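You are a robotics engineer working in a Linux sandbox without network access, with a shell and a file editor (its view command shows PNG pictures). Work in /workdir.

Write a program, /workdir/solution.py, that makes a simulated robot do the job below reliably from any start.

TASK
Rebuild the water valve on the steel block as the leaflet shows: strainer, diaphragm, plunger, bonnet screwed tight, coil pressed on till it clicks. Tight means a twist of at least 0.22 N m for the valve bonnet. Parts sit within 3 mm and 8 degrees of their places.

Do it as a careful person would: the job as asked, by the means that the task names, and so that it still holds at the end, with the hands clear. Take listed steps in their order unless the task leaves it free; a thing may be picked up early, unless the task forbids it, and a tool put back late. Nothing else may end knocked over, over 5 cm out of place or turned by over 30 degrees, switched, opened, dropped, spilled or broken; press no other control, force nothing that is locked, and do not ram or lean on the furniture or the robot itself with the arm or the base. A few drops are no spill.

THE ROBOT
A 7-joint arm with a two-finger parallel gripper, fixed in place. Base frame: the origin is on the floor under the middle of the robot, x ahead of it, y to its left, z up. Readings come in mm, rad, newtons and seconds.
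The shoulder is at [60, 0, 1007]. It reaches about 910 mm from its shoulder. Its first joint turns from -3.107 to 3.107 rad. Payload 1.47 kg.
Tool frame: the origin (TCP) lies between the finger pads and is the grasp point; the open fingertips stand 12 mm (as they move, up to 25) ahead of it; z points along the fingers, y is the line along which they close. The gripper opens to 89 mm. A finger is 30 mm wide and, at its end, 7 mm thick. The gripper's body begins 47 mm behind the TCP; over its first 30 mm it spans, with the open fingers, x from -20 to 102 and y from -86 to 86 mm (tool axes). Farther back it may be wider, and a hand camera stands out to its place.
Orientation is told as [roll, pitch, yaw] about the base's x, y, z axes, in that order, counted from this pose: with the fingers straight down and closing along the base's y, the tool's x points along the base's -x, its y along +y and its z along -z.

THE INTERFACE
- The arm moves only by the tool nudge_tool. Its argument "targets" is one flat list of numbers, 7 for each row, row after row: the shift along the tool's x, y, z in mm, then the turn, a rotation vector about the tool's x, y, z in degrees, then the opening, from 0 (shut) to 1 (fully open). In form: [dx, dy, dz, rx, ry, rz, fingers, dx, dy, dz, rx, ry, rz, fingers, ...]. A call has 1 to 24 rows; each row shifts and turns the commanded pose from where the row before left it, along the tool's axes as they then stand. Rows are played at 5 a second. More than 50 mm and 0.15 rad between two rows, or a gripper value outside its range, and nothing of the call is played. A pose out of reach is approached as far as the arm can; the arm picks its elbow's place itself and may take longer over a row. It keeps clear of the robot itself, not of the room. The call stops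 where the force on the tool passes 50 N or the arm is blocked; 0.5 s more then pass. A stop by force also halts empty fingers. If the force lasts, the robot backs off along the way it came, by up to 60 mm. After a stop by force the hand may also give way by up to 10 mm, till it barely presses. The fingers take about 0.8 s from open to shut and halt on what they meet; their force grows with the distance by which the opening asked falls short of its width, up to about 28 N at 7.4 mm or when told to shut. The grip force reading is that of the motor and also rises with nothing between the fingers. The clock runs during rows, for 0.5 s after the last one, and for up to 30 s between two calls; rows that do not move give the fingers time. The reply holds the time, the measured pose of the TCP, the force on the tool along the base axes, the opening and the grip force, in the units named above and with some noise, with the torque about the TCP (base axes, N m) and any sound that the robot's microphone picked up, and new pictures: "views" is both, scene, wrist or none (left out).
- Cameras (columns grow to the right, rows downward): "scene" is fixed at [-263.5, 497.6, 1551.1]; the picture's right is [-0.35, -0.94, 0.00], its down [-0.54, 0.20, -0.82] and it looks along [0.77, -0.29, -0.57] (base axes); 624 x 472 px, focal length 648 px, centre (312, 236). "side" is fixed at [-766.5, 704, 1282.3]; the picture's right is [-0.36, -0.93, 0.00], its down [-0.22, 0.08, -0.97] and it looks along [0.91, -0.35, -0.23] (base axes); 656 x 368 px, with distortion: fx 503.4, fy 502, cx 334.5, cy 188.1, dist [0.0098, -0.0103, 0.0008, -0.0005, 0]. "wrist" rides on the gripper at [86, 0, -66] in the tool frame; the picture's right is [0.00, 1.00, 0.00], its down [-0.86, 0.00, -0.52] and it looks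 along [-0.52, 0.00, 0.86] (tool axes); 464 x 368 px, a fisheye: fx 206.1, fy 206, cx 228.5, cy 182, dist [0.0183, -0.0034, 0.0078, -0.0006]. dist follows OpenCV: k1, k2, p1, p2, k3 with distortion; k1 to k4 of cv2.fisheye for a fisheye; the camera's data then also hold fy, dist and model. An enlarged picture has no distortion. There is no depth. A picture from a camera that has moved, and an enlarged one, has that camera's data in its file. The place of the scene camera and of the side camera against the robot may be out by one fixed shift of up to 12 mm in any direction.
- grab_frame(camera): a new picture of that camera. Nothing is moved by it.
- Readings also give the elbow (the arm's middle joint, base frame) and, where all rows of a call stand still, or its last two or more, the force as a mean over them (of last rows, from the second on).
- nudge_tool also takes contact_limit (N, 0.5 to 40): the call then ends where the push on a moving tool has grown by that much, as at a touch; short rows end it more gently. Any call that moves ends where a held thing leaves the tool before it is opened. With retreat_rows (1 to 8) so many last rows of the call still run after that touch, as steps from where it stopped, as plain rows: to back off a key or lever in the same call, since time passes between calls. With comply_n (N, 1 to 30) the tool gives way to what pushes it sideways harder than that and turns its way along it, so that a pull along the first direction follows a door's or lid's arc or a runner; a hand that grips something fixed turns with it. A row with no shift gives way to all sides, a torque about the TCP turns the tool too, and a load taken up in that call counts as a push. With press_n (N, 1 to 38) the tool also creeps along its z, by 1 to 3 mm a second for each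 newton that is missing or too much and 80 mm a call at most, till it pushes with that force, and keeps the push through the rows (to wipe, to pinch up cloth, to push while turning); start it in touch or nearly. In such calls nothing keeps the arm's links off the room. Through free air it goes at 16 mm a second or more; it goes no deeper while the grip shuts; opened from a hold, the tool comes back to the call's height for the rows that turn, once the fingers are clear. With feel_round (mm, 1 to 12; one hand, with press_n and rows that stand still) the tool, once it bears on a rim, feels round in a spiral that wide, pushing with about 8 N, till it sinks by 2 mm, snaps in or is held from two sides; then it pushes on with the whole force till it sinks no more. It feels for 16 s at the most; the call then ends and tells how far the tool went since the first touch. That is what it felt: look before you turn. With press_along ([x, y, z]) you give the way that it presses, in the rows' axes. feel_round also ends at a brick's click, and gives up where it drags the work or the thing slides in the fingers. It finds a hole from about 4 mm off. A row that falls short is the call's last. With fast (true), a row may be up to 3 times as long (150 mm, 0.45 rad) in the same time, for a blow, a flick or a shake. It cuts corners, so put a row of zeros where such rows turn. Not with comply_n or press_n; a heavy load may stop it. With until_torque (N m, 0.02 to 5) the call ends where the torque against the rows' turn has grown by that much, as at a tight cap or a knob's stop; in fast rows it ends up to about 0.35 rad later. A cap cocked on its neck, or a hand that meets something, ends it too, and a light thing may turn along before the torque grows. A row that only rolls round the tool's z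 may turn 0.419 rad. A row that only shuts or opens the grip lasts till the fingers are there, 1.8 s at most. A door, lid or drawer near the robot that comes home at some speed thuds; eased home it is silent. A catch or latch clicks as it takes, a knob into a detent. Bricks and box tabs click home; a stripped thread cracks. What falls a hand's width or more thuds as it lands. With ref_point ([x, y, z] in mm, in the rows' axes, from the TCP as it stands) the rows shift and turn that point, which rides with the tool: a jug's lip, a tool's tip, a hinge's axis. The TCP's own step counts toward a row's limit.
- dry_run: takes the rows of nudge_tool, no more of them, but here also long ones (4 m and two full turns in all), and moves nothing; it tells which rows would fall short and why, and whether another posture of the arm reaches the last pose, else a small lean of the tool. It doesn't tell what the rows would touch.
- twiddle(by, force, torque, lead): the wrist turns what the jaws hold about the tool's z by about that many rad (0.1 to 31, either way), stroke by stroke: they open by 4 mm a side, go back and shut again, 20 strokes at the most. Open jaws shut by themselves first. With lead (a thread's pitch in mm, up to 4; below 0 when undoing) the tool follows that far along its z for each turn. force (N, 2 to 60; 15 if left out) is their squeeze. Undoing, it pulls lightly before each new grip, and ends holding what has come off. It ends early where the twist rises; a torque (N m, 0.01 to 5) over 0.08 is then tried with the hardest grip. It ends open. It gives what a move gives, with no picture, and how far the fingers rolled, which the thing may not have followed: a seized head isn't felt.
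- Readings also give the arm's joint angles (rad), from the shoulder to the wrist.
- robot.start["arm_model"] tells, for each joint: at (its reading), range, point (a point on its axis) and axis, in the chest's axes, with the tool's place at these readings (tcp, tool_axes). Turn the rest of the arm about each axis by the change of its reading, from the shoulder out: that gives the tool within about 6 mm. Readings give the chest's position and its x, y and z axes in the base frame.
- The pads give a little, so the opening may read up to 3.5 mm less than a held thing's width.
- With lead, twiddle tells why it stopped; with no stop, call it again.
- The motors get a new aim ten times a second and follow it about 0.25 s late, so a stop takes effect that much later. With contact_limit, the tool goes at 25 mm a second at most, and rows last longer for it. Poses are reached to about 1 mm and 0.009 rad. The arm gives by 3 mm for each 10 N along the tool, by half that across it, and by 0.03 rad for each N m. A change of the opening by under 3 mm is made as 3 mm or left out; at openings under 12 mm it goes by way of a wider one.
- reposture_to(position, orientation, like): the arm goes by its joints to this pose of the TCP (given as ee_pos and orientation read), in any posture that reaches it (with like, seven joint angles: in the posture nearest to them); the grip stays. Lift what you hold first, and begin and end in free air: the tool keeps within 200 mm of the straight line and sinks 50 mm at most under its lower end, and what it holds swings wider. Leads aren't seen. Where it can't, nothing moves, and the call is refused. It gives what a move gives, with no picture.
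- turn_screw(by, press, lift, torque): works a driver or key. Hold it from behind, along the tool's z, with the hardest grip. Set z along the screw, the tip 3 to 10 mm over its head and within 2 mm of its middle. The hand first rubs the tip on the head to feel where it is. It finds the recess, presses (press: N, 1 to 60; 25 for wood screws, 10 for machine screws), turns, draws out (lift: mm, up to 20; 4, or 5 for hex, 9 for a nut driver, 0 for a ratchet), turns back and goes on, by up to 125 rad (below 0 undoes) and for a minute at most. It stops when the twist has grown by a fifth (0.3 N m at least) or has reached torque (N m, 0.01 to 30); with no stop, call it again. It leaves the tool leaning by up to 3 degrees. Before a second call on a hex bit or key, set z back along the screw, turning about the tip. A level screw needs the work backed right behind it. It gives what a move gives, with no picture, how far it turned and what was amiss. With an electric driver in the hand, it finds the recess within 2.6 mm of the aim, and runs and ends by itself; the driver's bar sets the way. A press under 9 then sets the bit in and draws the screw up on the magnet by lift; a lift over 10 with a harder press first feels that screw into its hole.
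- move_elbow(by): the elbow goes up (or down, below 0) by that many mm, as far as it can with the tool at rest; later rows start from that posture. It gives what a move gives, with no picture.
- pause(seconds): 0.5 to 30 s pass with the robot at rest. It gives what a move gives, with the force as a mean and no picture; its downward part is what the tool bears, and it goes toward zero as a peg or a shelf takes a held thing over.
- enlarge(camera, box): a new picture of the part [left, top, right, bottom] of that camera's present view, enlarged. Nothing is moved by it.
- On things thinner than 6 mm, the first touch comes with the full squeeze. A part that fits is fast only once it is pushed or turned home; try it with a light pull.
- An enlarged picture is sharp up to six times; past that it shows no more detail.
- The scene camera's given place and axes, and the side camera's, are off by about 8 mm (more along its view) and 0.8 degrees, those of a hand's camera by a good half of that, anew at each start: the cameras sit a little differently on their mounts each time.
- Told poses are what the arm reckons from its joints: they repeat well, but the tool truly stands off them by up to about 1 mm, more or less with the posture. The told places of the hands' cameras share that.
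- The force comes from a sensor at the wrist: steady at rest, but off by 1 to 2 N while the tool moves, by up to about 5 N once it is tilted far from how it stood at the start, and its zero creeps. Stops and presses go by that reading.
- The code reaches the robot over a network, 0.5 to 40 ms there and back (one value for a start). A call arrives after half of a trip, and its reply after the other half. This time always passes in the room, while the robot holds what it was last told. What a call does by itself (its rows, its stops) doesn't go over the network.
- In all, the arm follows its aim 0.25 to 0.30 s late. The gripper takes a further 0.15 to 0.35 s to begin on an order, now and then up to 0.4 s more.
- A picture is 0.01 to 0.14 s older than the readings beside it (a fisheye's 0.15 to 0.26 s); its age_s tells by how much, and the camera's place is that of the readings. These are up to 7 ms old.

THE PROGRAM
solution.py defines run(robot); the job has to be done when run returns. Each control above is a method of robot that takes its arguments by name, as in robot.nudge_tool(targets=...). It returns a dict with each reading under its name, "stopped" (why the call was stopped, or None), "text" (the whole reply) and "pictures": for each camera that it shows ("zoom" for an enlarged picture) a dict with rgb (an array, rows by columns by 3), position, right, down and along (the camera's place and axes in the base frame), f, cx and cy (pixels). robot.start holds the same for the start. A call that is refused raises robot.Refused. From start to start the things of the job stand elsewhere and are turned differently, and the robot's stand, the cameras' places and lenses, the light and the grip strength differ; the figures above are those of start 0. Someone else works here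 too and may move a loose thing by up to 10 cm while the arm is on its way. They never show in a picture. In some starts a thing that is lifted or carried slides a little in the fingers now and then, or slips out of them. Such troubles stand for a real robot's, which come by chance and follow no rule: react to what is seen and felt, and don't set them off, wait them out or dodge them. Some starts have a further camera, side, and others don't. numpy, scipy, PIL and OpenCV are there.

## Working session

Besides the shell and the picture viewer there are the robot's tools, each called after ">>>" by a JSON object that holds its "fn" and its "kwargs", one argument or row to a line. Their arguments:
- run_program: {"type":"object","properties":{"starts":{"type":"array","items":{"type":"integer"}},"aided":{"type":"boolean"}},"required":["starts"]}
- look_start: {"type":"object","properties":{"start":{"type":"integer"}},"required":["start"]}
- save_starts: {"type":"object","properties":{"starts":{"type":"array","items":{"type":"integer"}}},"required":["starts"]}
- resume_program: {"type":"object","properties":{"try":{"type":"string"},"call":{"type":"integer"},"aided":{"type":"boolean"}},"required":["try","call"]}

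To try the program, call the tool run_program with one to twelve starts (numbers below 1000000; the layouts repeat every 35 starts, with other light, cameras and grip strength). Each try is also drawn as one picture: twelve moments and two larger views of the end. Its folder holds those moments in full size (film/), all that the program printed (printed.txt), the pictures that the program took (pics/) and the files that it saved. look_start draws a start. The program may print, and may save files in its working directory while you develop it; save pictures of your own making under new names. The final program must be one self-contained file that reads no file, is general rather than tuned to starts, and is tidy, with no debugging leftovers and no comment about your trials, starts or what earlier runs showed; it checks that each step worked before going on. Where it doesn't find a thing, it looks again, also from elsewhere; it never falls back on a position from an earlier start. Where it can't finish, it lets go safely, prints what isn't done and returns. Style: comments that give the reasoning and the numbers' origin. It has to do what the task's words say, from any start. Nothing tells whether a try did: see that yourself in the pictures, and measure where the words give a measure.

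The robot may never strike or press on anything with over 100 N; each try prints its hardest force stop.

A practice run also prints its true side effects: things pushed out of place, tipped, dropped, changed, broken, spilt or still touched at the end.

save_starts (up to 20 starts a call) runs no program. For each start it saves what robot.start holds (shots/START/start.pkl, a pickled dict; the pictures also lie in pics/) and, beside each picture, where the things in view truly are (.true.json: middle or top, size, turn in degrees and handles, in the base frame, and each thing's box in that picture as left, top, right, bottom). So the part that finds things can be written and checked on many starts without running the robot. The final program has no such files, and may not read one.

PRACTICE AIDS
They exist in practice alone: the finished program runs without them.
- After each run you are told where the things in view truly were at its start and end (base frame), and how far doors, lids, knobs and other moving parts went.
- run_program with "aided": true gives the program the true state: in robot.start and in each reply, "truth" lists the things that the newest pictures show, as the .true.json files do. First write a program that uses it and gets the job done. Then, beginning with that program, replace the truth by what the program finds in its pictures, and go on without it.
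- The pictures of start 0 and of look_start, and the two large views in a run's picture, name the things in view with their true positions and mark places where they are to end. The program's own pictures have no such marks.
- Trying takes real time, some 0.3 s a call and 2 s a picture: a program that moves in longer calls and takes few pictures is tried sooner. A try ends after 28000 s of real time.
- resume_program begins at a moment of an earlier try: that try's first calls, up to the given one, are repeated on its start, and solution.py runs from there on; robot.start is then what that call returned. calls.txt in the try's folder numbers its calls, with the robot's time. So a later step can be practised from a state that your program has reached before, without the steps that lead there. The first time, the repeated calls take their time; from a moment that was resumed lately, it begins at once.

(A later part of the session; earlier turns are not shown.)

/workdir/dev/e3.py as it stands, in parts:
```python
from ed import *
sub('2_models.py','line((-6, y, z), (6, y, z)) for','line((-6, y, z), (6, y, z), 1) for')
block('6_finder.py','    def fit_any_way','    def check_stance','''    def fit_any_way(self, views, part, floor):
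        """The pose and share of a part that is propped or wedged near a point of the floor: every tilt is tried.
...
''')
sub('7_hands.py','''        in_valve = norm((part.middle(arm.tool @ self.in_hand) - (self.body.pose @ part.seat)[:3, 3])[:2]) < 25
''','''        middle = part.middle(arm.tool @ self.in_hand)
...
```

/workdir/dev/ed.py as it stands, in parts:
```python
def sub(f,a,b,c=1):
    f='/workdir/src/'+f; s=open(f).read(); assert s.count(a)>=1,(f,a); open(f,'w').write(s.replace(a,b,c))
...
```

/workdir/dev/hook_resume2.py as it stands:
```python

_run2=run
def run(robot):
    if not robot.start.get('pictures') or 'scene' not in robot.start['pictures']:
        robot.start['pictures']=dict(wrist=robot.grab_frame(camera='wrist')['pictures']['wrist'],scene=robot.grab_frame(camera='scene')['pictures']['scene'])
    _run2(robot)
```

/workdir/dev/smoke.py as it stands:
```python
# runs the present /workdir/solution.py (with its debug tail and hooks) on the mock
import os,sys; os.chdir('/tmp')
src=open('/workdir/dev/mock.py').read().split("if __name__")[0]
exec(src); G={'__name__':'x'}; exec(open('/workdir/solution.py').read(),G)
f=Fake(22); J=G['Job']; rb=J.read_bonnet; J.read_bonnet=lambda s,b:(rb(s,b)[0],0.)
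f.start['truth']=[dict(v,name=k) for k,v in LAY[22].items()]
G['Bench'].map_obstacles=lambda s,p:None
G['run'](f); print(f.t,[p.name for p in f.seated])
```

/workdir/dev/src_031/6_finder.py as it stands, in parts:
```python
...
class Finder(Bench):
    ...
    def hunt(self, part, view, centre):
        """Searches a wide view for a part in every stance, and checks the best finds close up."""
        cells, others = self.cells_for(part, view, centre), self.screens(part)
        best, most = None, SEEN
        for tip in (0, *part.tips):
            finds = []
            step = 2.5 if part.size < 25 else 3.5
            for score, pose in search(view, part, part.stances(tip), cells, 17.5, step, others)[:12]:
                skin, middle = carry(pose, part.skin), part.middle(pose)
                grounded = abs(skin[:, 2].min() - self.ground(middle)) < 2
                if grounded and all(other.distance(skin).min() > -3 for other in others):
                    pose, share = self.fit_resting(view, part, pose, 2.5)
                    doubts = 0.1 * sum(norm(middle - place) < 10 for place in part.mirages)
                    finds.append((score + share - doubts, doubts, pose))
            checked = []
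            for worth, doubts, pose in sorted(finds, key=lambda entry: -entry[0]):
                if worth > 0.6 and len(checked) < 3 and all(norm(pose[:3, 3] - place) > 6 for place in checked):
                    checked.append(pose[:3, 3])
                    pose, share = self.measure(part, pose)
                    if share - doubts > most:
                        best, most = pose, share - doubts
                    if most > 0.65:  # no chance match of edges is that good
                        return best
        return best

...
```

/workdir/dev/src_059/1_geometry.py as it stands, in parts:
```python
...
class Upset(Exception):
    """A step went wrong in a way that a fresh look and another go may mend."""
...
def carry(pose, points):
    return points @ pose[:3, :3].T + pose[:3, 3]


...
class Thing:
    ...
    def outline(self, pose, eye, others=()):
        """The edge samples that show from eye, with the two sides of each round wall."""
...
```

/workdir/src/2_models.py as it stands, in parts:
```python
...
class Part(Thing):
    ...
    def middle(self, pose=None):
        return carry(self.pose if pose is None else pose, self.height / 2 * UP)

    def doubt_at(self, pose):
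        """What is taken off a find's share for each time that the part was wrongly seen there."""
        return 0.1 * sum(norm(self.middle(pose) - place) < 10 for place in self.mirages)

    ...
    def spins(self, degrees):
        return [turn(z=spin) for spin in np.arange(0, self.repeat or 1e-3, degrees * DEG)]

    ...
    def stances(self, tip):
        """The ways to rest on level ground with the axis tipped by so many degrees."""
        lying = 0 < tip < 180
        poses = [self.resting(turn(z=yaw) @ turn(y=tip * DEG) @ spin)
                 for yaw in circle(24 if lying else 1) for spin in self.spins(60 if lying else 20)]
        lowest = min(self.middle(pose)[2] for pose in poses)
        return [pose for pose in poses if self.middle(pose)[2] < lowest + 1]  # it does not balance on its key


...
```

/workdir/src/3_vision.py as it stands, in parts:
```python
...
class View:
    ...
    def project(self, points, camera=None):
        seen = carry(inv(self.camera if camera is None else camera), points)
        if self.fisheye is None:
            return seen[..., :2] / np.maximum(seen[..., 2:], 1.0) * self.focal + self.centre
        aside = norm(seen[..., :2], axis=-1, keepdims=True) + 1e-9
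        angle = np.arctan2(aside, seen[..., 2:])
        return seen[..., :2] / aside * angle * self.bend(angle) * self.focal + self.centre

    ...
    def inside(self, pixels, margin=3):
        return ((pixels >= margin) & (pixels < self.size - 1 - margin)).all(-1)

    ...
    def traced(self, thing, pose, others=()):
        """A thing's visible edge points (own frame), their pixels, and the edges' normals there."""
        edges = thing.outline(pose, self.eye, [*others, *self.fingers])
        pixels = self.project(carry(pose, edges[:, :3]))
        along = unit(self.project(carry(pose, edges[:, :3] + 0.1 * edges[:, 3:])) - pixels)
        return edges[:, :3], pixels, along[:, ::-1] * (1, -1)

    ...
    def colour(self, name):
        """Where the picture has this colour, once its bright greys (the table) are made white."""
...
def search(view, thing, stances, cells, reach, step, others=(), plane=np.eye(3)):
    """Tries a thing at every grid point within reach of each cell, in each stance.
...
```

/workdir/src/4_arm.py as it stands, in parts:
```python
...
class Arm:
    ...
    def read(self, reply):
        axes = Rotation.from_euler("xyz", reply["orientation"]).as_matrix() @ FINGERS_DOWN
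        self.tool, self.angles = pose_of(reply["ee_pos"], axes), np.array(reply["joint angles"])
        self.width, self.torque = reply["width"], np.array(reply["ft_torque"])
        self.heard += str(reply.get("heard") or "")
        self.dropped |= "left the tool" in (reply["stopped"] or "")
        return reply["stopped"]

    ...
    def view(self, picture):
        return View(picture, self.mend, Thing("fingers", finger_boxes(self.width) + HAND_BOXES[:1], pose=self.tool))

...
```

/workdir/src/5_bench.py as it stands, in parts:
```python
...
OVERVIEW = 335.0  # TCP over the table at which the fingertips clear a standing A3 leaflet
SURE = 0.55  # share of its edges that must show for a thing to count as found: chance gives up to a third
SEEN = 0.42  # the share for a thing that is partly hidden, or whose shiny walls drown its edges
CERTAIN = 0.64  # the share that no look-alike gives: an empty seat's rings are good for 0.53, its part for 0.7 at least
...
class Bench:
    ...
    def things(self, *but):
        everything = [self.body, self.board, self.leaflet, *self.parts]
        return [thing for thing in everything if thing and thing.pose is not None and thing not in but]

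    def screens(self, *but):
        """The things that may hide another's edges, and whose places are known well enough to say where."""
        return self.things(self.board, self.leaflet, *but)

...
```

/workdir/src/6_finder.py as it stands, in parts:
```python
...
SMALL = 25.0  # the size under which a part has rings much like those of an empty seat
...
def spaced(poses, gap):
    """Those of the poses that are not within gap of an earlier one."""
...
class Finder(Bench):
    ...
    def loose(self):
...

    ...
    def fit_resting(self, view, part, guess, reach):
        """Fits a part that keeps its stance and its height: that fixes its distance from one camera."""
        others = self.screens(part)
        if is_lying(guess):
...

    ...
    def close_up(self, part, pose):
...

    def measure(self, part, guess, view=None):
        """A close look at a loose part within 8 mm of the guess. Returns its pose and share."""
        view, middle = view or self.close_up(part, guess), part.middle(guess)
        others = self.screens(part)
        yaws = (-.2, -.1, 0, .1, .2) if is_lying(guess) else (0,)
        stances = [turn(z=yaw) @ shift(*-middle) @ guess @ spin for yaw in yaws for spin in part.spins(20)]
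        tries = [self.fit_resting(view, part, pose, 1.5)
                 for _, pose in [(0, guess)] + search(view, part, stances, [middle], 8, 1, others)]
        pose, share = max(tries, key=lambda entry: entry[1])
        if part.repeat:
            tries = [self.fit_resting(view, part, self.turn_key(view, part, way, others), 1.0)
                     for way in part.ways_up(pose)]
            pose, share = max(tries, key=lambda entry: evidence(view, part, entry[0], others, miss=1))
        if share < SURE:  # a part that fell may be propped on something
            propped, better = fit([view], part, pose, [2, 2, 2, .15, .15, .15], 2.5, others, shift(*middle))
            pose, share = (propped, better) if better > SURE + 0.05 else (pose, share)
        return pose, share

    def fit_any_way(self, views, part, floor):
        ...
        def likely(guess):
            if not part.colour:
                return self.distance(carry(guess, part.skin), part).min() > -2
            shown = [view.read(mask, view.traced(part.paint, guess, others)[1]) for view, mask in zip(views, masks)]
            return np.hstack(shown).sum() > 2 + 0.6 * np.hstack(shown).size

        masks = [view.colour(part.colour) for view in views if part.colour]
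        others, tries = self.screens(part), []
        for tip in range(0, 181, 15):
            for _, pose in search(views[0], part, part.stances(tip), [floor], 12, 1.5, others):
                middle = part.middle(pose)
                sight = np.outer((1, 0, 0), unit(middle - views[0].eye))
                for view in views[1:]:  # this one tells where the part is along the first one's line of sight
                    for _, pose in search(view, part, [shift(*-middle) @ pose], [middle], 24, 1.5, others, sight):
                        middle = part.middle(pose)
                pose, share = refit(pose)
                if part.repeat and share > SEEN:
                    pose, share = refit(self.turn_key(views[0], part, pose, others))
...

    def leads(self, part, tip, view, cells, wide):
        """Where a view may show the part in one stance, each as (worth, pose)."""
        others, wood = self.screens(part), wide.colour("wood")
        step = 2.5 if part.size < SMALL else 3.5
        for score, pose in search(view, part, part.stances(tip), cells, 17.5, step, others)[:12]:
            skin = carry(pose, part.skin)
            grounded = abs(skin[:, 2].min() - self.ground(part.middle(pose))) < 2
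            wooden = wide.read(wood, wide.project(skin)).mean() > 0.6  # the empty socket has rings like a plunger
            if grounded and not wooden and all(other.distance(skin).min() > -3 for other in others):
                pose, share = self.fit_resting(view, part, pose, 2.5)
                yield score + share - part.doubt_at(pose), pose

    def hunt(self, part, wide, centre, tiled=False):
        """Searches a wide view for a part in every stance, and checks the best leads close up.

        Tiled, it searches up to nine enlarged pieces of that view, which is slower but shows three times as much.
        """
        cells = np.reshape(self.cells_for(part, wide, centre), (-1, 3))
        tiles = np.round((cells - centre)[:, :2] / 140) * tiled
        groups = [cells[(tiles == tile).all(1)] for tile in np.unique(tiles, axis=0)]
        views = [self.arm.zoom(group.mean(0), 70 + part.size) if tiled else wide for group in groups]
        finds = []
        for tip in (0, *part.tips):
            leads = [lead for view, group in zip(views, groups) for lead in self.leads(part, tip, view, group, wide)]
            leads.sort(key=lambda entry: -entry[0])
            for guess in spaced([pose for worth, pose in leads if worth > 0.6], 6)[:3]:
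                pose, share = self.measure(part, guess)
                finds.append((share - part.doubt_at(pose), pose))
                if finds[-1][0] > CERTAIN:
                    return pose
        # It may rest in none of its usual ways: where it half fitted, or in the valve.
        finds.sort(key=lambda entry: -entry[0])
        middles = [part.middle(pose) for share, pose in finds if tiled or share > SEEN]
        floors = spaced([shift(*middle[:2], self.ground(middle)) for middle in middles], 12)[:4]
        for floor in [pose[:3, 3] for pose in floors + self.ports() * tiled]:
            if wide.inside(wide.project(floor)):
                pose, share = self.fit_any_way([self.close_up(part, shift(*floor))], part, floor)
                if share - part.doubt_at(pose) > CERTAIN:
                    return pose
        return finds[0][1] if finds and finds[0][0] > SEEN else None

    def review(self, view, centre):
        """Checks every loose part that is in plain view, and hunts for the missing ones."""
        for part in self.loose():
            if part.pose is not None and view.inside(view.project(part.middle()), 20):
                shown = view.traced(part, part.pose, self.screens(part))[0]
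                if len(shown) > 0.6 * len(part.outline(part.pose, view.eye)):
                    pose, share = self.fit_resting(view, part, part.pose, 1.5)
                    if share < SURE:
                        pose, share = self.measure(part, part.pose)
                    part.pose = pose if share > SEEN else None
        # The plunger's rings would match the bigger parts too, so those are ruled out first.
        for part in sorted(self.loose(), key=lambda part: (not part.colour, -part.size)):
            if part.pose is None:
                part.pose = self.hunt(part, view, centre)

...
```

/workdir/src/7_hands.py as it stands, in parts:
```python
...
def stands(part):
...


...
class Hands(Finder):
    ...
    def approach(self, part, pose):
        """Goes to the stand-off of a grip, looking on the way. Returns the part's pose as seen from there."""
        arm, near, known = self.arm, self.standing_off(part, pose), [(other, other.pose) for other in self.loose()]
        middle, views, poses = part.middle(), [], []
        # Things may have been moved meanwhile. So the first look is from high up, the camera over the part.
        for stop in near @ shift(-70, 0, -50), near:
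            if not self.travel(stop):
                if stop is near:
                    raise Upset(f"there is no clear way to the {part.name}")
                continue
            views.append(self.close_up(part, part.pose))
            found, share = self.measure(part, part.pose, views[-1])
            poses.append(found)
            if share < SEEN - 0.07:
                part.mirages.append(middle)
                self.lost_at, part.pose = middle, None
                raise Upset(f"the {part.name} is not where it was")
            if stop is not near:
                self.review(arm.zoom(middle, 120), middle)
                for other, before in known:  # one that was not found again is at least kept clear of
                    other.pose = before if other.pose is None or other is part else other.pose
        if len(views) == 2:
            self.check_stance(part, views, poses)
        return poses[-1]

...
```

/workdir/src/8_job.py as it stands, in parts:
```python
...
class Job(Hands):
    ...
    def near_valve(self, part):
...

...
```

View /workdir/v/a.png

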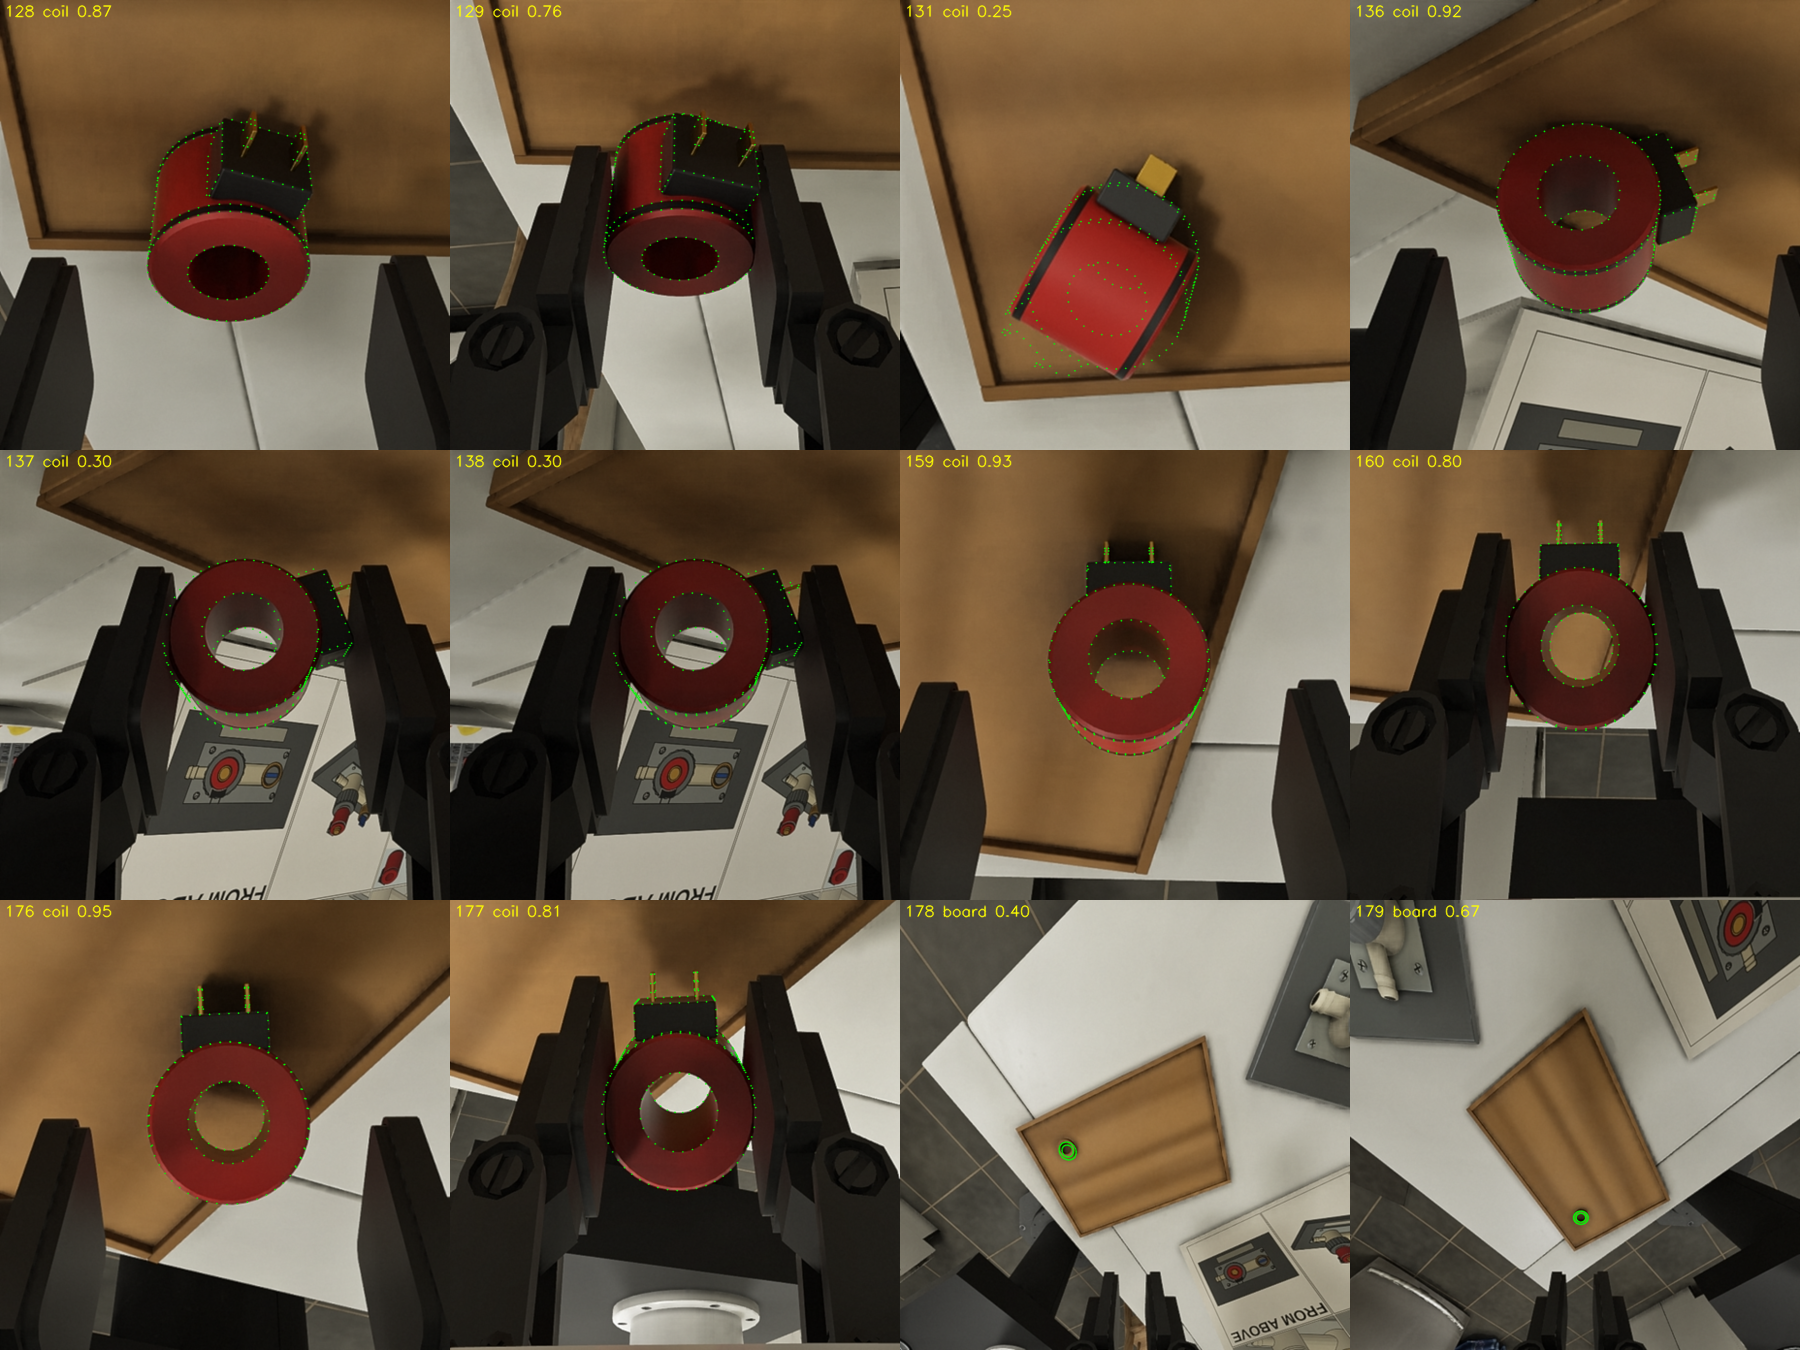

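```bash
cd /workdir/dev; cp -r ../src src_067; cat ed.py; cat > e1.py <<'E'
from ed import *
sub('2_models.py','self.spins(60 if lying else 20)','self.spins(45 if lying else 20)')
# wood gate after the close look
sub('6_finder.py','''    def leads(self, part, tip, view, cells, wide):
        """Where a view may show the part in one stance, each as (worth, pose)."""
        others, wood = self.screens(part), wide.colour("wood")
        step = 2.5 if part.size < SMALL else 3.5
''','''    def leads(self, part, tip, view, cells):
        """Where a view may show the part in one stance, each as (worth, pose)."""
        others, step = self.screens(part), 2.5 if part.size < SMALL else 3.5
''')
sub('6_finder.py','''            wooden = wide.read(wood, wide.project(skin)).mean() > 0.6  # the empty socket has rings like a plunger
            if grounded and not wooden and all(''','''            if grounded and all(''')
sub('6_finder.py','self.leads(part, tip, view, group, wide)]','self.leads(part, tip, view, group)]')
sub('6_finder.py','''        finds = []
        for tip in (0, *part.tips):''','''        finds, wood = [], wide.colour("wood")

        def worth(pose, share):
            # The empty socket has rings like a plunger. That mirrors the wood too, but not on its top.
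            skin = carry(pose, part.skin)
            top = skin[skin[:, 2] > skin[:, 2].max() - 1].mean(0, keepdims=True)
            wooden = not part.colour and part.size < SMALL and wide.read(wood, wide.project(top)).all()
            return 0.0 if wooden else share - part.doubt_at(pose)

        for tip in (0, *part.tips):''')
sub('6_finder.py','''            for guess in spaced([pose for worth, pose in leads if worth > 0.6], 6)[:3]:
                pose, share = self.measure(part, guess)
                finds.append((share - part.doubt_at(pose), pose))
''','''            for guess in spaced([pose for score, pose in leads if score > 0.6], 6)[:4]:
                pose, share = self.measure(part, guess)
                finds.append((worth(pose, share), pose))
''')
sub('6_finder.py','if share - part.doubt_at(pose) > CERTAIN:','if worth(pose, share) > CERTAIN:')
sub('6_finder.py','each as (worth, pose)','each as (score, pose)')
sub('6_finder.py','within 8 mm of the guess','within 12 mm of the guess')
sub('6_finder.py','search(view, part, stances, [middle], 8, 1, others)','search(view, part, stances, [middle], 12, 1, others)')
sub('6_finder.py','''        for tip in range(0, 181, 15):
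''','''        for tip in range(0, 181 if max(part.tips) > 90 else 91, 15):  # the plunger is the same either way up
''')
sub('6_finder.py','''    def review(self, view, centre):
        """Checks every loose part that is in plain view, and hunts for the missing ones."""
        for part in self.loose():
            if part.pose is not None and view.inside(view.project(part.middle()), 20):
                shown = view.traced(part, part.pose, self.screens(part))[0]
                if len(shown) > 0.6 * len(part.outline(part.pose, view.eye)):
                    pose, share = self.fit_resting(view, part, part.pose, 1.5)
                    if share < SURE:
                        pose, share = self.measure(part, part.pose)
                    part.pose = pose if share > SEEN else None
''','''    def in_sight(self, part, view, least):
        """Whether this share of the part, at least, is not hidden behind other things."""
        shown = view.traced(part, part.pose, self.screens(part))[0]
        return len(shown) > least * len(part.outline(part.pose, view.eye))

    def review(self, view, centre):
        """Checks every loose part that is in plain view, and hunts for the missing ones."""
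        for part in self.loose():
            if part.pose is not None and view.inside(view.project(part.middle()), 20):
                if self.in_sight(part, view, 0.6):
                    pose, share = self.fit_resting(view, part, part.pose, 1.5)
                    if share < SURE:
                        pose, share = self.measure(part, part.pose)
                    part.pose = pose if share > SEEN else None
''')
sub('7_hands.py','''            views.append(self.close_up(part, part.pose))
            found, share = self.measure(part, part.pose, views[-1])
            poses.append(found)
            if share < SEEN - 0.07:
                part.mirages.append(middle)
                self.lost_at, part.pose = middle, None
                raise Upset(f"the {part.name} is not where it was")
''','''            view = self.close_up(part, part.pose)
            if self.in_sight(part, view, 0.3 if stands(part) and self.near_valve(part) else 0.5):
                found, share = self.measure(part, part.pose, view)
                if share < SEEN - 0.07:
                    self.lose(part)
                    raise Upset(f"the {part.name} is not where it was")
                views.append(view)
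                poses.append(found)
''')
E
grep -n "near_valve" ../src/*.py
```

```text
def sub(f,a,b,c=1):
    f='/workdir/src/'+f; s=open(f).read(); assert s.count(a)>=1,(f,a); open(f,'w').write(s.replace(a,b,c))
def block(f,a,b,new):
    f='/workdir/src/'+f; s=open(f).read(); i=s.index(a); j=s.index(b,i) if b else len(s); open(f,'w').write(s[:i]+new+s[j:])
../src/8_job.py:58:        if not (self.near_valve(part) and self.seated(part, part.seat, TURN_AT_FIRST)):
../src/8_job.py:59:            if part.pose is None or not self.near_valve(part):
../src/8_job.py:69:    def near_valve(self, part):
```

```bash
cd /workdir/dev; python3 - <<'E'
s=open('e1.py').read()
s=s.replace('''            top = skin[skin[:, 2] > skin[:, 2].max() - 1].mean(0, keepdims=True)
            wooden = not part.colour and part.size < SMALL and wide.read(wood, wide.project(top)).all()
            return 0.0 if wooden else share - part.doubt_at(pose)
''','''            top = wide.project(skin[skin[:, 2] > skin[:, 2].max() - 1])
            return (share - part.doubt_at(pose)) * (part.size > SMALL or wide.read(wood, top).mean() < 0.7)
''')
s=s.replace("0.3 if stands(part) and self.near_valve(part) else 0.5","0.4")
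s+='''
sub('7_hands.py',"        return poses[-1]\\n","        return poses[-1] if poses else part.pose\\n")
sub('7_hands.py',"""            part.mirages.append(part.middle())
            raise Upset(f"the fingers did not get""","""            part.mirages.append(part.middle())
            raise Upset(f"the fingers did not get""")
sub('7_hands.py',"""        raise Upset(f"there is no room to take the {part.name}")""","""        self.lose(part)
        raise Upset(f"there is no room to take the {part.name}")""")
sub('6_finder.py',"""    def ground(self, point):""","""    def lose(self, part):
        \\"\\"\\"The part has to be found anew, and is doubted a little more where it seemed to be.\\"\\"\\"
        self.lost_at, part.pose = part.middle(), None
        part.mirages.append(self.lost_at)

    def ground(self, point):""")
sub('5_bench.py',"""        levels = [5, 20, max(*rooms, 35), 70, 130, OVERVIEW - 95]
""","""        levels = [5, 20, max(*rooms, 35), 70, 130, OVERVIEW - 95]
        if self.held:  # from one low place to another, it need clear only what is known to be in between
            levels = [*np.arange(max(rooms), 0, 12), *levels]
""")
'''
open('e1.py','w').write(s)
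E
python3 e1.py; sed -n '/def approach/,/def take/p' ../src/7_hands.py; sed -n '/def hunt/,/def in_sight/p' ../src/6_finder.py
```

```text
    def approach(self, part, pose):
        """Goes to the stand-off of a grip, looking on the way. Returns the part's pose as seen from there."""
        arm, near, known = self.arm, self.standing_off(part, pose), [(other, other.pose) for other in self.loose()]
        middle, views, poses = part.middle(), [], []
        # Things may have been moved meanwhile. So the first look is from high up, the camera over the part.
        for stop in near @ shift(-70, 0, -50), near:
            if not self.travel(stop):
                if stop is near:
                    raise Upset(f"there is no clear way to the {part.name}")
                continue
            view = self.close_up(part, part.pose)
            if self.in_sight(part, view, 0.4):
                found, share = self.measure(part, part.pose, view)
                if share < SEEN - 0.07:
                    self.lose(part)
                    raise Upset(f"the {part.name} is not where it was")
                views.append(view)
                poses.append(found)
            if stop is not near:
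                self.review(arm.zoom(middle, 120), middle)
                for other, before in known:  # one that was not found again is at least kept clear of
                    other.pose = before if other.pose is None or other is part else other.pose
        if len(views) == 2:
            self.check_stance(part, views, poses)
        return poses[-1] if poses else part.pose

    def take(self, part, pose, width, opening):
    def hunt(self, part, wide, centre, tiled=False):
        """Searches a wide view for a part in every stance, and checks the best leads close up.

        Tiled, it searches up to nine enlarged pieces of that view, which is slower but shows three times as much.
        """
        cells = np.reshape(self.cells_for(part, wide, centre), (-1, 3))
        tiles = np.round((cells - centre)[:, :2] / 140) * tiled
        groups = [cells[(tiles == tile).all(1)] for tile in np.unique(tiles, axis=0)]
        views = [self.arm.zoom(group.mean(0), 70 + part.size) if tiled else wide for group in groups]
        finds, wood = [], wide.colour("wood")

        def worth(pose, share):
            # The empty socket has rings like a plunger. That mirrors the wood too, but not on its top.
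            skin = carry(pose, part.skin)
            top = wide.project(skin[skin[:, 2] > skin[:, 2].max() - 1])
            return (share - part.doubt_at(pose)) * (part.size > SMALL or wide.read(wood, top).mean() < 0.7)

        for tip in (0, *part.tips):
            leads = [lead for view, group in zip(views, groups) for lead in self.leads(part, tip, view, group)]
            leads.sort(key=lambda entry: -entry[0])
            for guess in spaced([pose for score, pose in leads if score > 0.6], 6)[:4]:
                pose, share = self.measure(part, guess)
                finds.append((worth(pose, share), pose))
                if finds[-1][0] > CERTAIN:
                    return pose
        # It may rest in none of its usual ways: where it half fitted, or in the valve.
        finds.sort(key=lambda entry: -entry[0])
        middles = [part.middle(pose) for share, pose in finds if tiled or share > SEEN]
        floors = spaced([shift(*middle[:2], self.ground(middle)) for middle in middles], 12)[:4]
        for floor in [pose[:3, 3] for pose in floors + self.ports() * tiled]:
            if wide.inside(wide.project(floor)):
                pose, share = self.fit_any_way([self.close_up(part, shift(*floor))], part, floor)
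                if worth(pose, share) > CERTAIN:
                    return pose
        return finds[0][1] if finds and finds[0][0] > SEEN else None

    def in_sight(self, part, view, least):
```

```bash
cd /workdir/dev; python3 - <<'E'
from ed import *
sub('6_finder.py','''            # The empty socket has rings like a plunger. That mirrors the wood too, but not on its top.
            skin = carry(pose, part.skin)
            top = wide.project(skin[skin[:, 2] > skin[:, 2].max() - 1])
            return (share - part.doubt_at(pose)) * (part.size > SMALL or wide.read(wood, top).mean() < 0.7)
''','''            # The empty socket has rings like the plunger. That mirrors the wood in its wall, but not in its top.
            skin = carry(pose, part.skin)
            wooden = wide.read(wood, wide.project(skin[skin[:, 2] > skin[:, 2].max() - 1])).mean() > 0.7
            return 0.0 if wooden and part.name == "plunger" else share - part.doubt_at(pose)
''')
E
cd ..; ./build.sh dbg; python3 dev/smoke.py 2>&1 | tail -3; cat dev/hook_resume2.py >> solution.py; grep -nE " 74[0-9]\.[0-9]" runs/066_start241/calls.txt; cd dev; timeout 550 python3 -u mock.py 22 2>&1 | tail -30
```

```text
The valve is rebuilt.
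real 41.44760298728943 robot 366.39999999999003
366.39999999999003 ['strainer', 'diaphragm', 'plunger', 'bonnet', 'coil']
482:482 740.1 s nudge_tool
483:483 740.1 s enlarge
484:484 741.7 s nudge_tool
485:485 743.5 s nudge_tool
486:486 744.6 s nudge_tool
487:487 747.6 s nudge_tool
488:488 749.1 s nudge_tool
489:489 749.1 s enlarge
490:490 749.6 s enlarge
22 done 366.39999999999003 262 42.69235825538635 ['strainer', 'diaphragm', 'plunger', 'bonnet', 'coil']
```

>>> {"fn": "resume_program", "kwargs": {
  "try": "059_start241",
  "call": 59,
  "aided": true
}}

```text
start 241: the program ran to its end; ended at 886 s after 632 calls; force stops 0; side effects: none; picture: runs/068_start241/film.png
truly, at the start (base frame, mm): water valve body middle [463.0, 362.0, 778.0], turned -79.0 degrees; inlet strainer middle [465.0, 212.0, 771.0], turned -90.0 degrees; valve diaphragm middle [450.0, 159.0, 768.0], turned 12.0 degrees; valve plunger middle [509.0, 72.0, 772.0], turned 19.0 degrees; valve bonnet middle [527.0, 195.0, 786.0], turned -90.0 degrees; solenoid coil middle [528.0, 110.0, 772.0], turned -90.0 degrees
truly, at the end (base frame, mm): water valve body middle [452.0, 364.0, 778.0], turned -94.0 degrees; inlet strainer middle [454.0, 405.0, 805.0], turned -93.0 degrees; valve diaphragm middle [451.0, 344.0, 803.0], turned 14.0 degrees; valve plunger middle [451.0, 344.0, 821.0], turned 25.0 degrees; valve bonnet middle [451.0, 344.0, 821.0], turned 117.0 degrees; solenoid coil middle [454.0, 344.0, 830.0], turned -94.0 degrees; valve parts board middle [499.0, 150.0, 757.0], turned -90.0 degrees; water valve leaflet middle [712.0, 431.0, 883.0], turned -98.0 degrees
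truly, parts that move: pizza box left lid wing turns from 90 (shut) to 0 (open) degrees: 0 at the start, 0 to 0 on the way, 0 at the end; pizza box left back ear turns from 90 (shut) to 0 (open) degrees: 0 at the start, 0 to 0 on the way, 0 at the end
MOVED [301] diaphragm [450.0, 159.0, 768.0] -> [491.0, 130.0, 768.0] t0 tcp [455.3, 157.8, 847.3]
fit the diaphragm: the diaphragm is not where it was
fit the bonnet: the move was stopped (stopped in row 5: the held thing left the tool; the commanded pose is now the measured one)
fit the coil: the move was stopped (stopped in row 6: the held thing left the tool; the commanded pose is now the measured one)
The valve is rebuilt.
real 1109.6653101444244 robot 885.7
```

```bash
cd /workdir; cut -c1-200 runs/068_start241/dbg.txt | grep -v "measure.* 0\.[0-3]" | grep -v "move: gap" | sed -n '6,400p' | cut -c1-170 | grep -vE "track_body|stance" | head -170
```

```text
  [165s pic 14 cpu 0.6] measure coil 0.87 err [ 0.45 -0.4  -0.07] y-89.5/-90.0 t0.1/0
  [165s pic 14 cpu 1.1] hunt coil err [ 0.45 -0.4  -0.07] y-89.5/-90.0 t0.1/0
  [165s pic 15 cpu 0.4] hunt diaphragm err [ 0.34 -1.04 -0.38] y4.3/12.0 t0.2/0
  [165s pic 16 cpu 0.3] measure strainer 0.40 err [-4.67  3.55  4.99] y-44.1/-132.0 t1.1/117
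  [165s pic 19 cpu 3.1] hunt strainer err [-0.42 -0.1   0.08] y42.1/-132.0 t115.0/117
  [165s pic 20 cpu 0.6] hunt bonnet err [ 0.01 -0.65 -0.39] y3.7/-90.0 t0.1/0
  [165s pic 21 cpu 0.1] measure plunger 0.89 err [ 0.78 -0.49 -0.31] y-0.0/19.0 t0.2/0
  [165s pic 21 cpu 0.6] hunt plunger err [ 0.78 -0.49 -0.31] y-0.0/19.0 t0.2/0
  [165s pic 21 cpu 6.0] survey strainer 
  [188s pic 24 cpu 0.5] measure strainer 0.79 err [ 1.1  -1.18  0.9 ] y-131.3/-132.0 t114.3/117
  [194s pic 24 cpu 1.4] take strainer w18.0 tilt 0 q7 1.33
  [194s pic 25 cpu 0.2] see_in_hand [0.66, 0.68, 0.64] w18.0 in_hand [-8.   -0.07 20.08] sl114.2 seat [164.46  -4.84  -1.83] err [ 1.14 -1.25  1.36] y-131.2/-130.0 t114.3
      [201] nudge_tool stopped: stopped in row 16: the force on the tool changed by as much as was ask F=[-0.4, -0.4, 1.0] T=[0.04, -0.04, 0.0]
  [205s pic 25 cpu 0.9] put_down tilt 0
  [205s pic 25 cpu 3.9] make_room strainer 
  [208s pic 29 cpu 0.1] measure bonnet 0.63 err [-0.16 -1.03 -0.32] y2.2/-90.0 t0.2/0
  [208s pic 30 cpu 0.3] measure strainer 0.41 err [ 3.14 -5.07  3.95] y42.9/-136.0 t0.9/90
  [208s pic 31 cpu 0.4] measure strainer 0.40 err [ 3.   -4.42  3.87] y-153.6/-136.0 t0.9/90
  [208s pic 33 cpu 3.7] hunt strainer err [-1.15 -0.97  0.15] y44.7/-136.0 t90.7/90
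  [208s pic 33 cpu 4.7] survey strainer 
  [215s pic 34 cpu 0.5] measure strainer 0.87 err [-0.01 -0.72  0.79] y-135.3/-136.0 t89.7/90
  [215s pic 36 cpu 0.5] measure strainer 0.87 err [-0.02 -0.69  0.77] y-135.3/-136.0 t89.9/90
  [224s pic 37 cpu 0.5] measure strainer 0.93 err [-0.18 -0.95 -0.16] y-135.6/-136.0 t90.4/90
  [229s pic 37 cpu 1.8] take strainer w17.6 tilt 10 q7 1.10
  [229s pic 38 cpu 0.2] see_in_hand [0.81, 0.85, 0.83] w17.6 in_hand [-16.6    0.8   21.86] sl80.7 seat [170.66 -37.45  -6.58] err [-0.16 -1.17 -0.03] y-135.1/-136.0 t90.
      [241] nudge_tool stopped: stopped in row 17: the force on the tool changed by as much as was ask F=[-0.2, -0.4, 0.9] T=[0.07, 0.06, 0.07]
  [244s pic 38 cpu 1.1] put_down tilt 62
  [251s pic 40 cpu 0.3] measure strainer 0.89 err [-1.31 -0.78 -0.05] y-128.6/-130.0 t0.6/0
  [251s pic 41 cpu 0.7] survey strainer 
  [258s pic 42 cpu 0.3] measure strainer 0.87 err [-0.43 -0.45 -0.01] y-129.9/-130.0 t0.6/0
  [272s pic 44 cpu 1.0] take strainer w4.0 tilt 0 q7 -0.37
  [272s pic 44 cpu 13.9] fetch strainer 
  [272s pic 45 cpu 0.3] see_in_hand [0.61, 0.63, 0.58] w4.0 in_hand [ 5.42  0.1  41.17] sl-0.1 seat [176.8  -33.48 -16.34] err [ 0.54 -0.88 -0.38] y-130.5/-130.0 t0.4/0 T
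  [276s pic 46 cpu 0.3] see_in_hand [0.5, 0.55, 0.53] w4.0 in_hand [ 6.14 -0.06 41.17] sl-0.6 seat [-0.74  0.03 20.68] err [ 0.75 -0.41 -0.37] y-78.4/-78.0 t0.6/0 TH[ 6.5
      [279] nudge_tool stopped: stopped in row 13: the force on the tool changed by as much as was ask F=[-0.4, -0.8, 1.5] T=[0.08, -0.04, 0.0]
  [282s pic 47 cpu 0.7] insert strainer tilt 1 q7 -0.95
  [288s pic 51 cpu 0.6] seated strainer True [0.93, 0.93, 0.65, 0.93] [0.48 0.17 0.39] y0.6 t0.8 err [ 0.19 -0.28  0.35] y-77.9/-78.0 t0.8/0
  [292s pic 53 cpu 0.1] measure plunger 0.90 err [ 0.89 -0.92 -0.29] y-0.0/19.0 t0.2/0
  [292s pic 53 cpu 0.4] survey diaphragm 
  [297s pic 54 cpu 0.1] measure diaphragm 0.92 err [-0.05 -1.22 -0.25] y6.8/12.0 t0.1/0
MOVED [301] diaphragm [450.0, 159.0, 768.0] -> [491.0, 130.0, 768.0] t0 tcp [455.3, 157.8, 847.3]
fit the diaphragm: the diaphragm is not where it was
  [309s pic 56 cpu 0.0] recover 
  [311s pic 58 cpu 0.1] measure plunger 0.90 err [ 0.62 -0.46 -0.26] y-0.0/19.0 t0.1/0
  [311s pic 59 cpu 0.1] measure diaphragm 0.96 err [-0.48 -0.8  -0.34] y-3.0/15.0 t0.1/0
  [311s pic 59 cpu 0.4] hunt diaphragm err [-0.48 -0.8  -0.34] y-3.0/15.0 t0.1/0
  [311s pic 59 cpu 0.7] survey diaphragm 
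  [320s pic 60 cpu 0.1] measure diaphragm 0.93 err [-0.12 -1.   -0.34] y-6.1/15.0 t0.3/0
  [328s pic 62 cpu 0.1] measure diaphragm 0.81 err [-0.51 -1.31 -0.2 ] y-3.0/15.0 t0.3/0
  [334s pic 62 cpu 0.6] take diaphragm w8.8 tilt 0 q7 1.07
  [334s pic 62 cpu 1.3] fetch diaphragm 
  [334s pic 63 cpu 0.3] see_in_hand [0.55, 0.58, 0.59] w8.8 in_hand [ 3.63 -0.09 37.87] sl0.1 seat [213.5  -20.07 -18.92] err [-0.59 -0.92 -0.26] y137.2/16.0 t0.3/1 TH[ 3
  [338s pic 64 cpu 0.2] see_in_hand [0.62, 0.63, 0.62] w8.8 in_hand [ 3.98  0.04 38.08] sl0.1 seat [ 0.45 -0.15 16.77] err [ 0.36 -1.22  0.43] y141.4/29.0 t0.0/0 TH[ 2.96
      [341] nudge_tool stopped: stopped in row 11: the force on the tool changed by as much as was ask F=[-0.4, -0.6, 1.4] T=[0.09, -0.05, 0.0]
  [344s pic 65 cpu 0.6] insert diaphragm tilt 0 q7 1.45
  [348s pic 69 cpu 0.4] seated diaphragm True [0.95, 0.95, 0.75] [-0.02 -0.07 -0.11] y0.1 t0.4 err [ 0.33  0.13 -0.45] y-78.3/29.0 t0.4/0
  [350s pic 71 cpu 0.1] measure plunger 0.87 err [ 0.41 -0.77 -0.27] y-0.0/19.0 t0.2/0
  [350s pic 71 cpu 0.3] survey plunger 
  [355s pic 72 cpu 0.1] measure plunger 0.94 err [-0.19 -0.66 -0.25] y-0.0/19.0 t0.9/0
  [368s pic 74 cpu 0.5] take plunger w10.0 tilt 0 q7 -0.55
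  [368s pic 74 cpu 1.2] fetch plunger 
  [368s pic 75 cpu 0.2] see_in_hand [0.74, 0.82, 0.85] w10.0 in_hand [ 5.32 -0.49 38.19] sl0.2 seat [273.63 -13.24 -31.03] err [-0.36 -0.49 -0.37] y0.0/19.0 t0.2/0 TH[ 5.
  [374s pic 76 cpu 0.3] see_in_hand [0.77, 0.78, 0.77] w10.0 in_hand [ 5.36 -0.55 38.19] sl0.1 seat [-0.64 -0.23 13.59] err [-0.02 -0.39 -0.75] y1.4/41.0 t0.5/0 TH[ 5.66 
  [380s pic 77 cpu 0.7] insert plunger tilt 0 q7 0.04
  [384s pic 81 cpu 0.4] seated plunger True [0.95, 0.95, 0.94] [0.44 0.88 0.62] y-0.0 t0.4 err [ 0.14 -0.09  0.28] y-78.4/41.0 t0.4/0
  [387s pic 82 cpu 0.2] survey bonnet 
  [399s pic 85 cpu 0.1] measure bonnet 0.76 err [ 0.75 -1.27 -0.16] y12.1/-90.0 t0.2/0
      [407] nudge_tool stopped: stopped in row 5: the held thing left the tool; the commanded pose is  F=[-0.2, -0.7, 0.8] T=[0.09, -0.02, 0.01]
fit the bonnet: the move was stopped (stopped in row 5: the held thing left the tool; the commanded pose is now the measured one)
      [410] nudge_tool stopped: stopped in row 3: the force on the tool changed by as much as was aske F=[-0.2, -0.6, 0.9] T=[0.08, -0.01, 0.0]
  [414s pic 85 cpu 0.0] recover 
  [417s pic 87 cpu 0.1] measure bonnet 0.61 err [-0.72 -0.78 -0.24] y5.4/-90.0 t0.3/0
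  [417s pic 94 cpu 20.6] hunt bonnet err [-0.72 -0.78 -0.24] y5.4/-90.0 t0.3/0
  [417s pic 94 cpu 20.8] survey bonnet 
  [441s pic 95 cpu 0.1] measure bonnet 0.69 err [-0.8  -0.66 -0.53] y8.9/-90.0 t0.2/0
  [449s pic 97 cpu 0.1] measure bonnet 0.75 err [-0.25 -0.97 -0.25] y5.4/-90.0 t0.2/0
  [457s pic 97 cpu 0.5] take bonnet w45.6 tilt 0 q7 0.01
  [457s pic 97 cpu 1.3] fetch bonnet 
  [457s pic 98 cpu 0.3] see_in_hand [0.76, 0.76, 0.76] w45.6 in_hand [ 0.5  -0.11 30.95] sl0.1 seat [156.75  30.18 -24.81] err [ 0.26 -0.41 -0.15] y5.4/-90.0 t0.0/0 TH[ 0
  [464s pic 99 cpu 0.3] see_in_hand [0.68, 0.69, 0.69] w45.6 in_hand [ 0.65 -0.05 30.95] sl0.2 seat [-0.15 -0.5  41.79] err [ 0.75 -0.79 -0.55] y1.6/-94.0 t0.3/0 TH[ 0.32
      [469] nudge_tool stopped: stopped in row 24: the force on the tool changed by as much as was ask F=[-0.4, -0.7, 1.2] T=[0.11, -0.05, 0.0]
  [474s pic 100 cpu 0.9] insert bonnet tilt 0 q7 0.38
  [477s pic 104 cpu 0.4] seated bonnet True [0.83, 0.82, 0.8] [-0.31  0.08 -0.01] y2.4 t0.3 err [-0.08  0.33 -0.35] y-76.1/-94.0 t0.3/0
  [477s pic 104 cpu 0.3] arc bonnet 40
  [486s pic 106 cpu 0.1] read_bonnet bonnet z 51.18 ribs 3.1 sh 0.83 TRUE [467.0, 342.0, 829.0] y-94.0 t0 body y-79.0
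  [492s pic 108 cpu 0.1] read_bonnet bonnet z 51.36 ribs 8.8 sh 0.78 TRUE [467.0, 342.0, 829.0] y-94.0 t0 body y-79.0
  [514s pic 108 cpu 0.1] stroke bonnet False
  [514s pic 110 cpu 0.1] read_bonnet bonnet z 49.27 ribs -7.4 sh 0.78 TRUE [467.0, 342.0, 827.0] y-29.0 t0 body y-79.0
  [536s pic 110 cpu 0.1] stroke bonnet False
  [536s pic 112 cpu 0.1] read_bonnet bonnet z 47.21 ribs 7.6 sh 0.71 TRUE [467.0, 342.0, 825.0] y36.0 t0 body y-79.0
  [558s pic 112 cpu 0.1] stroke bonnet False
  [558s pic 114 cpu 0.1] read_bonnet bonnet z 45.23 ribs -0.8 sh 0.77 TRUE [467.0, 342.0, 823.0] y101.0 t0 body y-79.0
      [586] nudge_tool stopped: stopped in row 24: the torque grew by the amount asked; the commanded  F=[0.2, 0.1, 0.8] T=[0.05, -0.28, -0.03]
      bears True 2 1 -1 1 3 2 1 35 33 30 20 19 50 4 4 5 3 -3 2 -3 6 -3 4
  [615s pic 117 cpu 0.5] stroke bonnet False
  [615s pic 119 cpu 0.1] read_bonnet bonnet z 43.79 ribs 2.4 sh 0.78 TRUE [467.0, 342.0, 822.0] y178.0 t0 body y-79.0
      [620] nudge_tool stopped: stopped in row 15: the torque grew by the amount asked; the commanded  F=[-1.0, -1.0, 1.1] T=[0.12, -0.03, -0.11]
      bears True -3 2 3 2 2 2 2 4 -1 4 0 43 82 72 70 64 61 54 51 45 41 37 32 21
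  [643s pic 124 cpu 0.3] stroke bonnet False
  [643s pic 126 cpu 0.1] read_bonnet bonnet z 44.01 ribs -6.8 sh 0.77 TRUE [466.0, 342.0, 822.0] y131.0 t0 body y-79.0
      [646] nudge_tool stopped: stopped in row 2: the torque grew by the amount asked; the commanded p F=[-1.1, -0.7, 1.1] T=[0.07, -0.06, -0.2]
      bears True 0 37 37 32 30 20 17 32 54 41 61 40
  [659s pic 130 cpu 0.2] stroke bonnet True
  [659s pic 132 cpu 0.1] read_bonnet bonnet z 43.69 ribs -8.4 sh 0.78 TRUE [462.0, 343.0, 822.0] y127.0 t0 body y-83.0
      [662] nudge_tool stopped: stopped in row 2: the torque grew by the amount asked; the commanded p F=[0.2, -1.2, 1.4] T=[0.05, -0.1, -0.09]
      bears True 52 55 48 46 40 36 26 20 34 60 75 73 78 67 65 62 58 54 50 46 41 35 30 16
  [684s pic 140 cpu 0.4] stroke bonnet True
  [684s pic 142 cpu 0.1] read_bonnet bonnet z 43.88 ribs -3.1 sh 0.78 TRUE [462.0, 343.0, 822.0] y126.0 t0 body y-84.0
      [686] nudge_tool stopped: stopped in row 2: the torque grew by the amount asked; the commanded p F=[-1.4, -2.2, 3.8] T=[-0.14, 0.06, -0.09]
      bears True 58 55 54 43 41 35 26 22 31 75 92 76 69 69 62 63 56 55 47 38 38 33 25 22
  [708s pic 150 cpu 0.4] stroke bonnet True
  [708s pic 152 cpu 0.1] read_bonnet bonnet z 43.64 ribs 8.8 sh 0.81 TRUE [461.0, 343.0, 822.0] y126.0 t0 body y-84.0
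      [711] nudge_tool stopped: stopped in row 2: the torque grew by the amount asked; the commanded p F=[-0.1, -0.4, 1.2] T=[0.07, -0.1, -0.11]
      bears True 16 47 38 46 39 32 30 22 8 24 56 68 41 76 64
  [726s pic 157 cpu 0.3] stroke bonnet True
  [726s pic 159 cpu 0.1] read_bonnet bonnet z 43.86 ribs -8.1 sh 0.77 TRUE [457.0, 343.0, 822.0] y123.0 t0 body y-87.0
      [729] nudge_tool stopped: stopped in row 2: the torque grew by the amount asked; the commanded p F=[1.2, 0.2, 1.3] T=[0.27, -0.04, -0.07]
      bears True 35 58 56 51 51 40 42 36 30 21 27 68 92 79 79 70 69 64 59 54 52 44 41 36
  [752s pic 167 cpu 0.5] stroke bonnet True
  [752s pic 169 cpu 0.1] read_bonnet bonnet z 43.64 ribs -7.4 sh 0.82 TRUE [456.0, 343.0, 822.0] y122.0 t0 body y-88.0
      [754] nudge_tool stopped: stopped in row 2: the torque grew by the amount asked; the commanded p F=[-0.1, -0.8, 1.3] T=[0.18, 0.02, -0.21]
      bears True 9 48 60 58 49 44 11 42 35 31 19 17 30 16 31
  [772s pic 174 cpu 0.5] stroke bonnet True
  [772s pic 176 cpu 0.1] read_bonnet bonnet z 43.81 ribs -8.4 sh 0.79 TRUE [451.0, 344.0, 822.0] y116.0 t0 body y-94.0
  [775s pic 176 cpu 5.4] screw_down bonnet 
  [778s pic 177 cpu 0.2] survey coil 
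  [802s pic 180 cpu 2.0] take coil w32.0 tilt 0 q7 0.31
  [802s pic 180 cpu 2.3] fetch coil 
  [802s pic 181 cpu 0.3] see_in_hand [0.9, 0.9, 0.9] w32.0 in_hand [-0.07 -0.14 33.08] sl0.5 seat [228.38  89.24 -41.94] err [-0.4  -0.13 -0.51] y-89.8/-90.0 t0.6/0 TH[ 3
      [805] nudge_tool stopped: stopped in row 6: the held thing left the tool; the commanded pose is  F=[-0.2, -0.2, 1.1] T=[0.02, -0.02, -0.01]
fit the coil: the move was stopped (stopped in row 6: the held thing left the tool; the commanded pose is now the measured one)
  [812s pic 181 cpu 0.0] recover 
  [813s pic 183 cpu 1.4] hunt coil err [ 1.   -0.99  0.08] y-85.2/-85.0 t0.3/0
  [813s pic 183 cpu 1.5] survey coil 
  [832s pic 186 cpu 0.8] measure coil 0.89 err [ 0.8  -0.88 -0.11] y-84.7/-85.0 t0.3/0
  [839s pic 186 cpu 1.9] take coil w32.0 tilt 0 q7 0.49
  [839s pic 186 cpu 2.3] fetch coil 
  [839s pic 187 cpu 0.3] see_in_hand [0.88, 0.87, 0.87] w32.0 in_hand [-0.39  0.19 33.85] sl0.4 seat [124.19  27.03 -42.11] err [-0.01 -0.96  0.32] y-84.7/-85.0 t0.6/0 TH
  [845s pic 188 cpu 0.3] see_in_hand [0.83, 0.82, 0.82] w32.0 in_hand [-0.2   0.04 34.21] sl0.3 seat [-0.34  0.19 39.33] err [ 0.82 -0.5  -0.21] y-93.6/-94.0 t0.1/1 TH[ 2
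      [851] nudge_tool stopped: stopped in row 22: the force on the tool changed by as much as was ask F=[-0.6, -0.3, 1.8] T=[0.01, 0.0, -0.01]
  [854s pic 189 cpu 0.8] insert coil tilt 0 q7 0.89
  [858s pic 193 cpu 1.1] seated coil True [0.9, 0.9, 0.75, 0.9, 0.79] [-0.03  0.23  0.32] y0.2 t0.2 err [ 0.24  0.15 -0.23] y-93.3/-94.0 t0.2/0
      [865] nudge_tool stopped: stopped in row 11: the force on the tool changed by as much as was ask F=[-0.7, -0.3, 2.0] T=[-0.01, -0.02, -0.02]
      [869] nudge_tool stopped: stopped in row 17: the force on the tool changed by as much as was ask F=[-1.1, -0.3, 2.5] T=[-0.03, 0.04, -0.03]
      [869] HEARD snap
  [872s pic 194 cpu 0.1] press_home coil 
  [875s pic 198 cpu 0.6] seated strainer True [0.94, 0.93, 0.87, 0.93] [ 0.09 -0.47  0.13] y1.3 t0.2 err [ 0.74 -0.2   0.09] y-92.2/-93.0 t0.2/0
  [880s pic 202 cpu 1.1] seated coil True [0.87, 0.88, 0.83, 0.87, 0.79] [-0.24 -0.01 -0.02] y0.5 t0.1 err [-0.05 -0.67  0.14] y-93.1/-94.0 t0.1/0
The valve is rebuilt.
real 1109.6653101444244 robot 885.7
```

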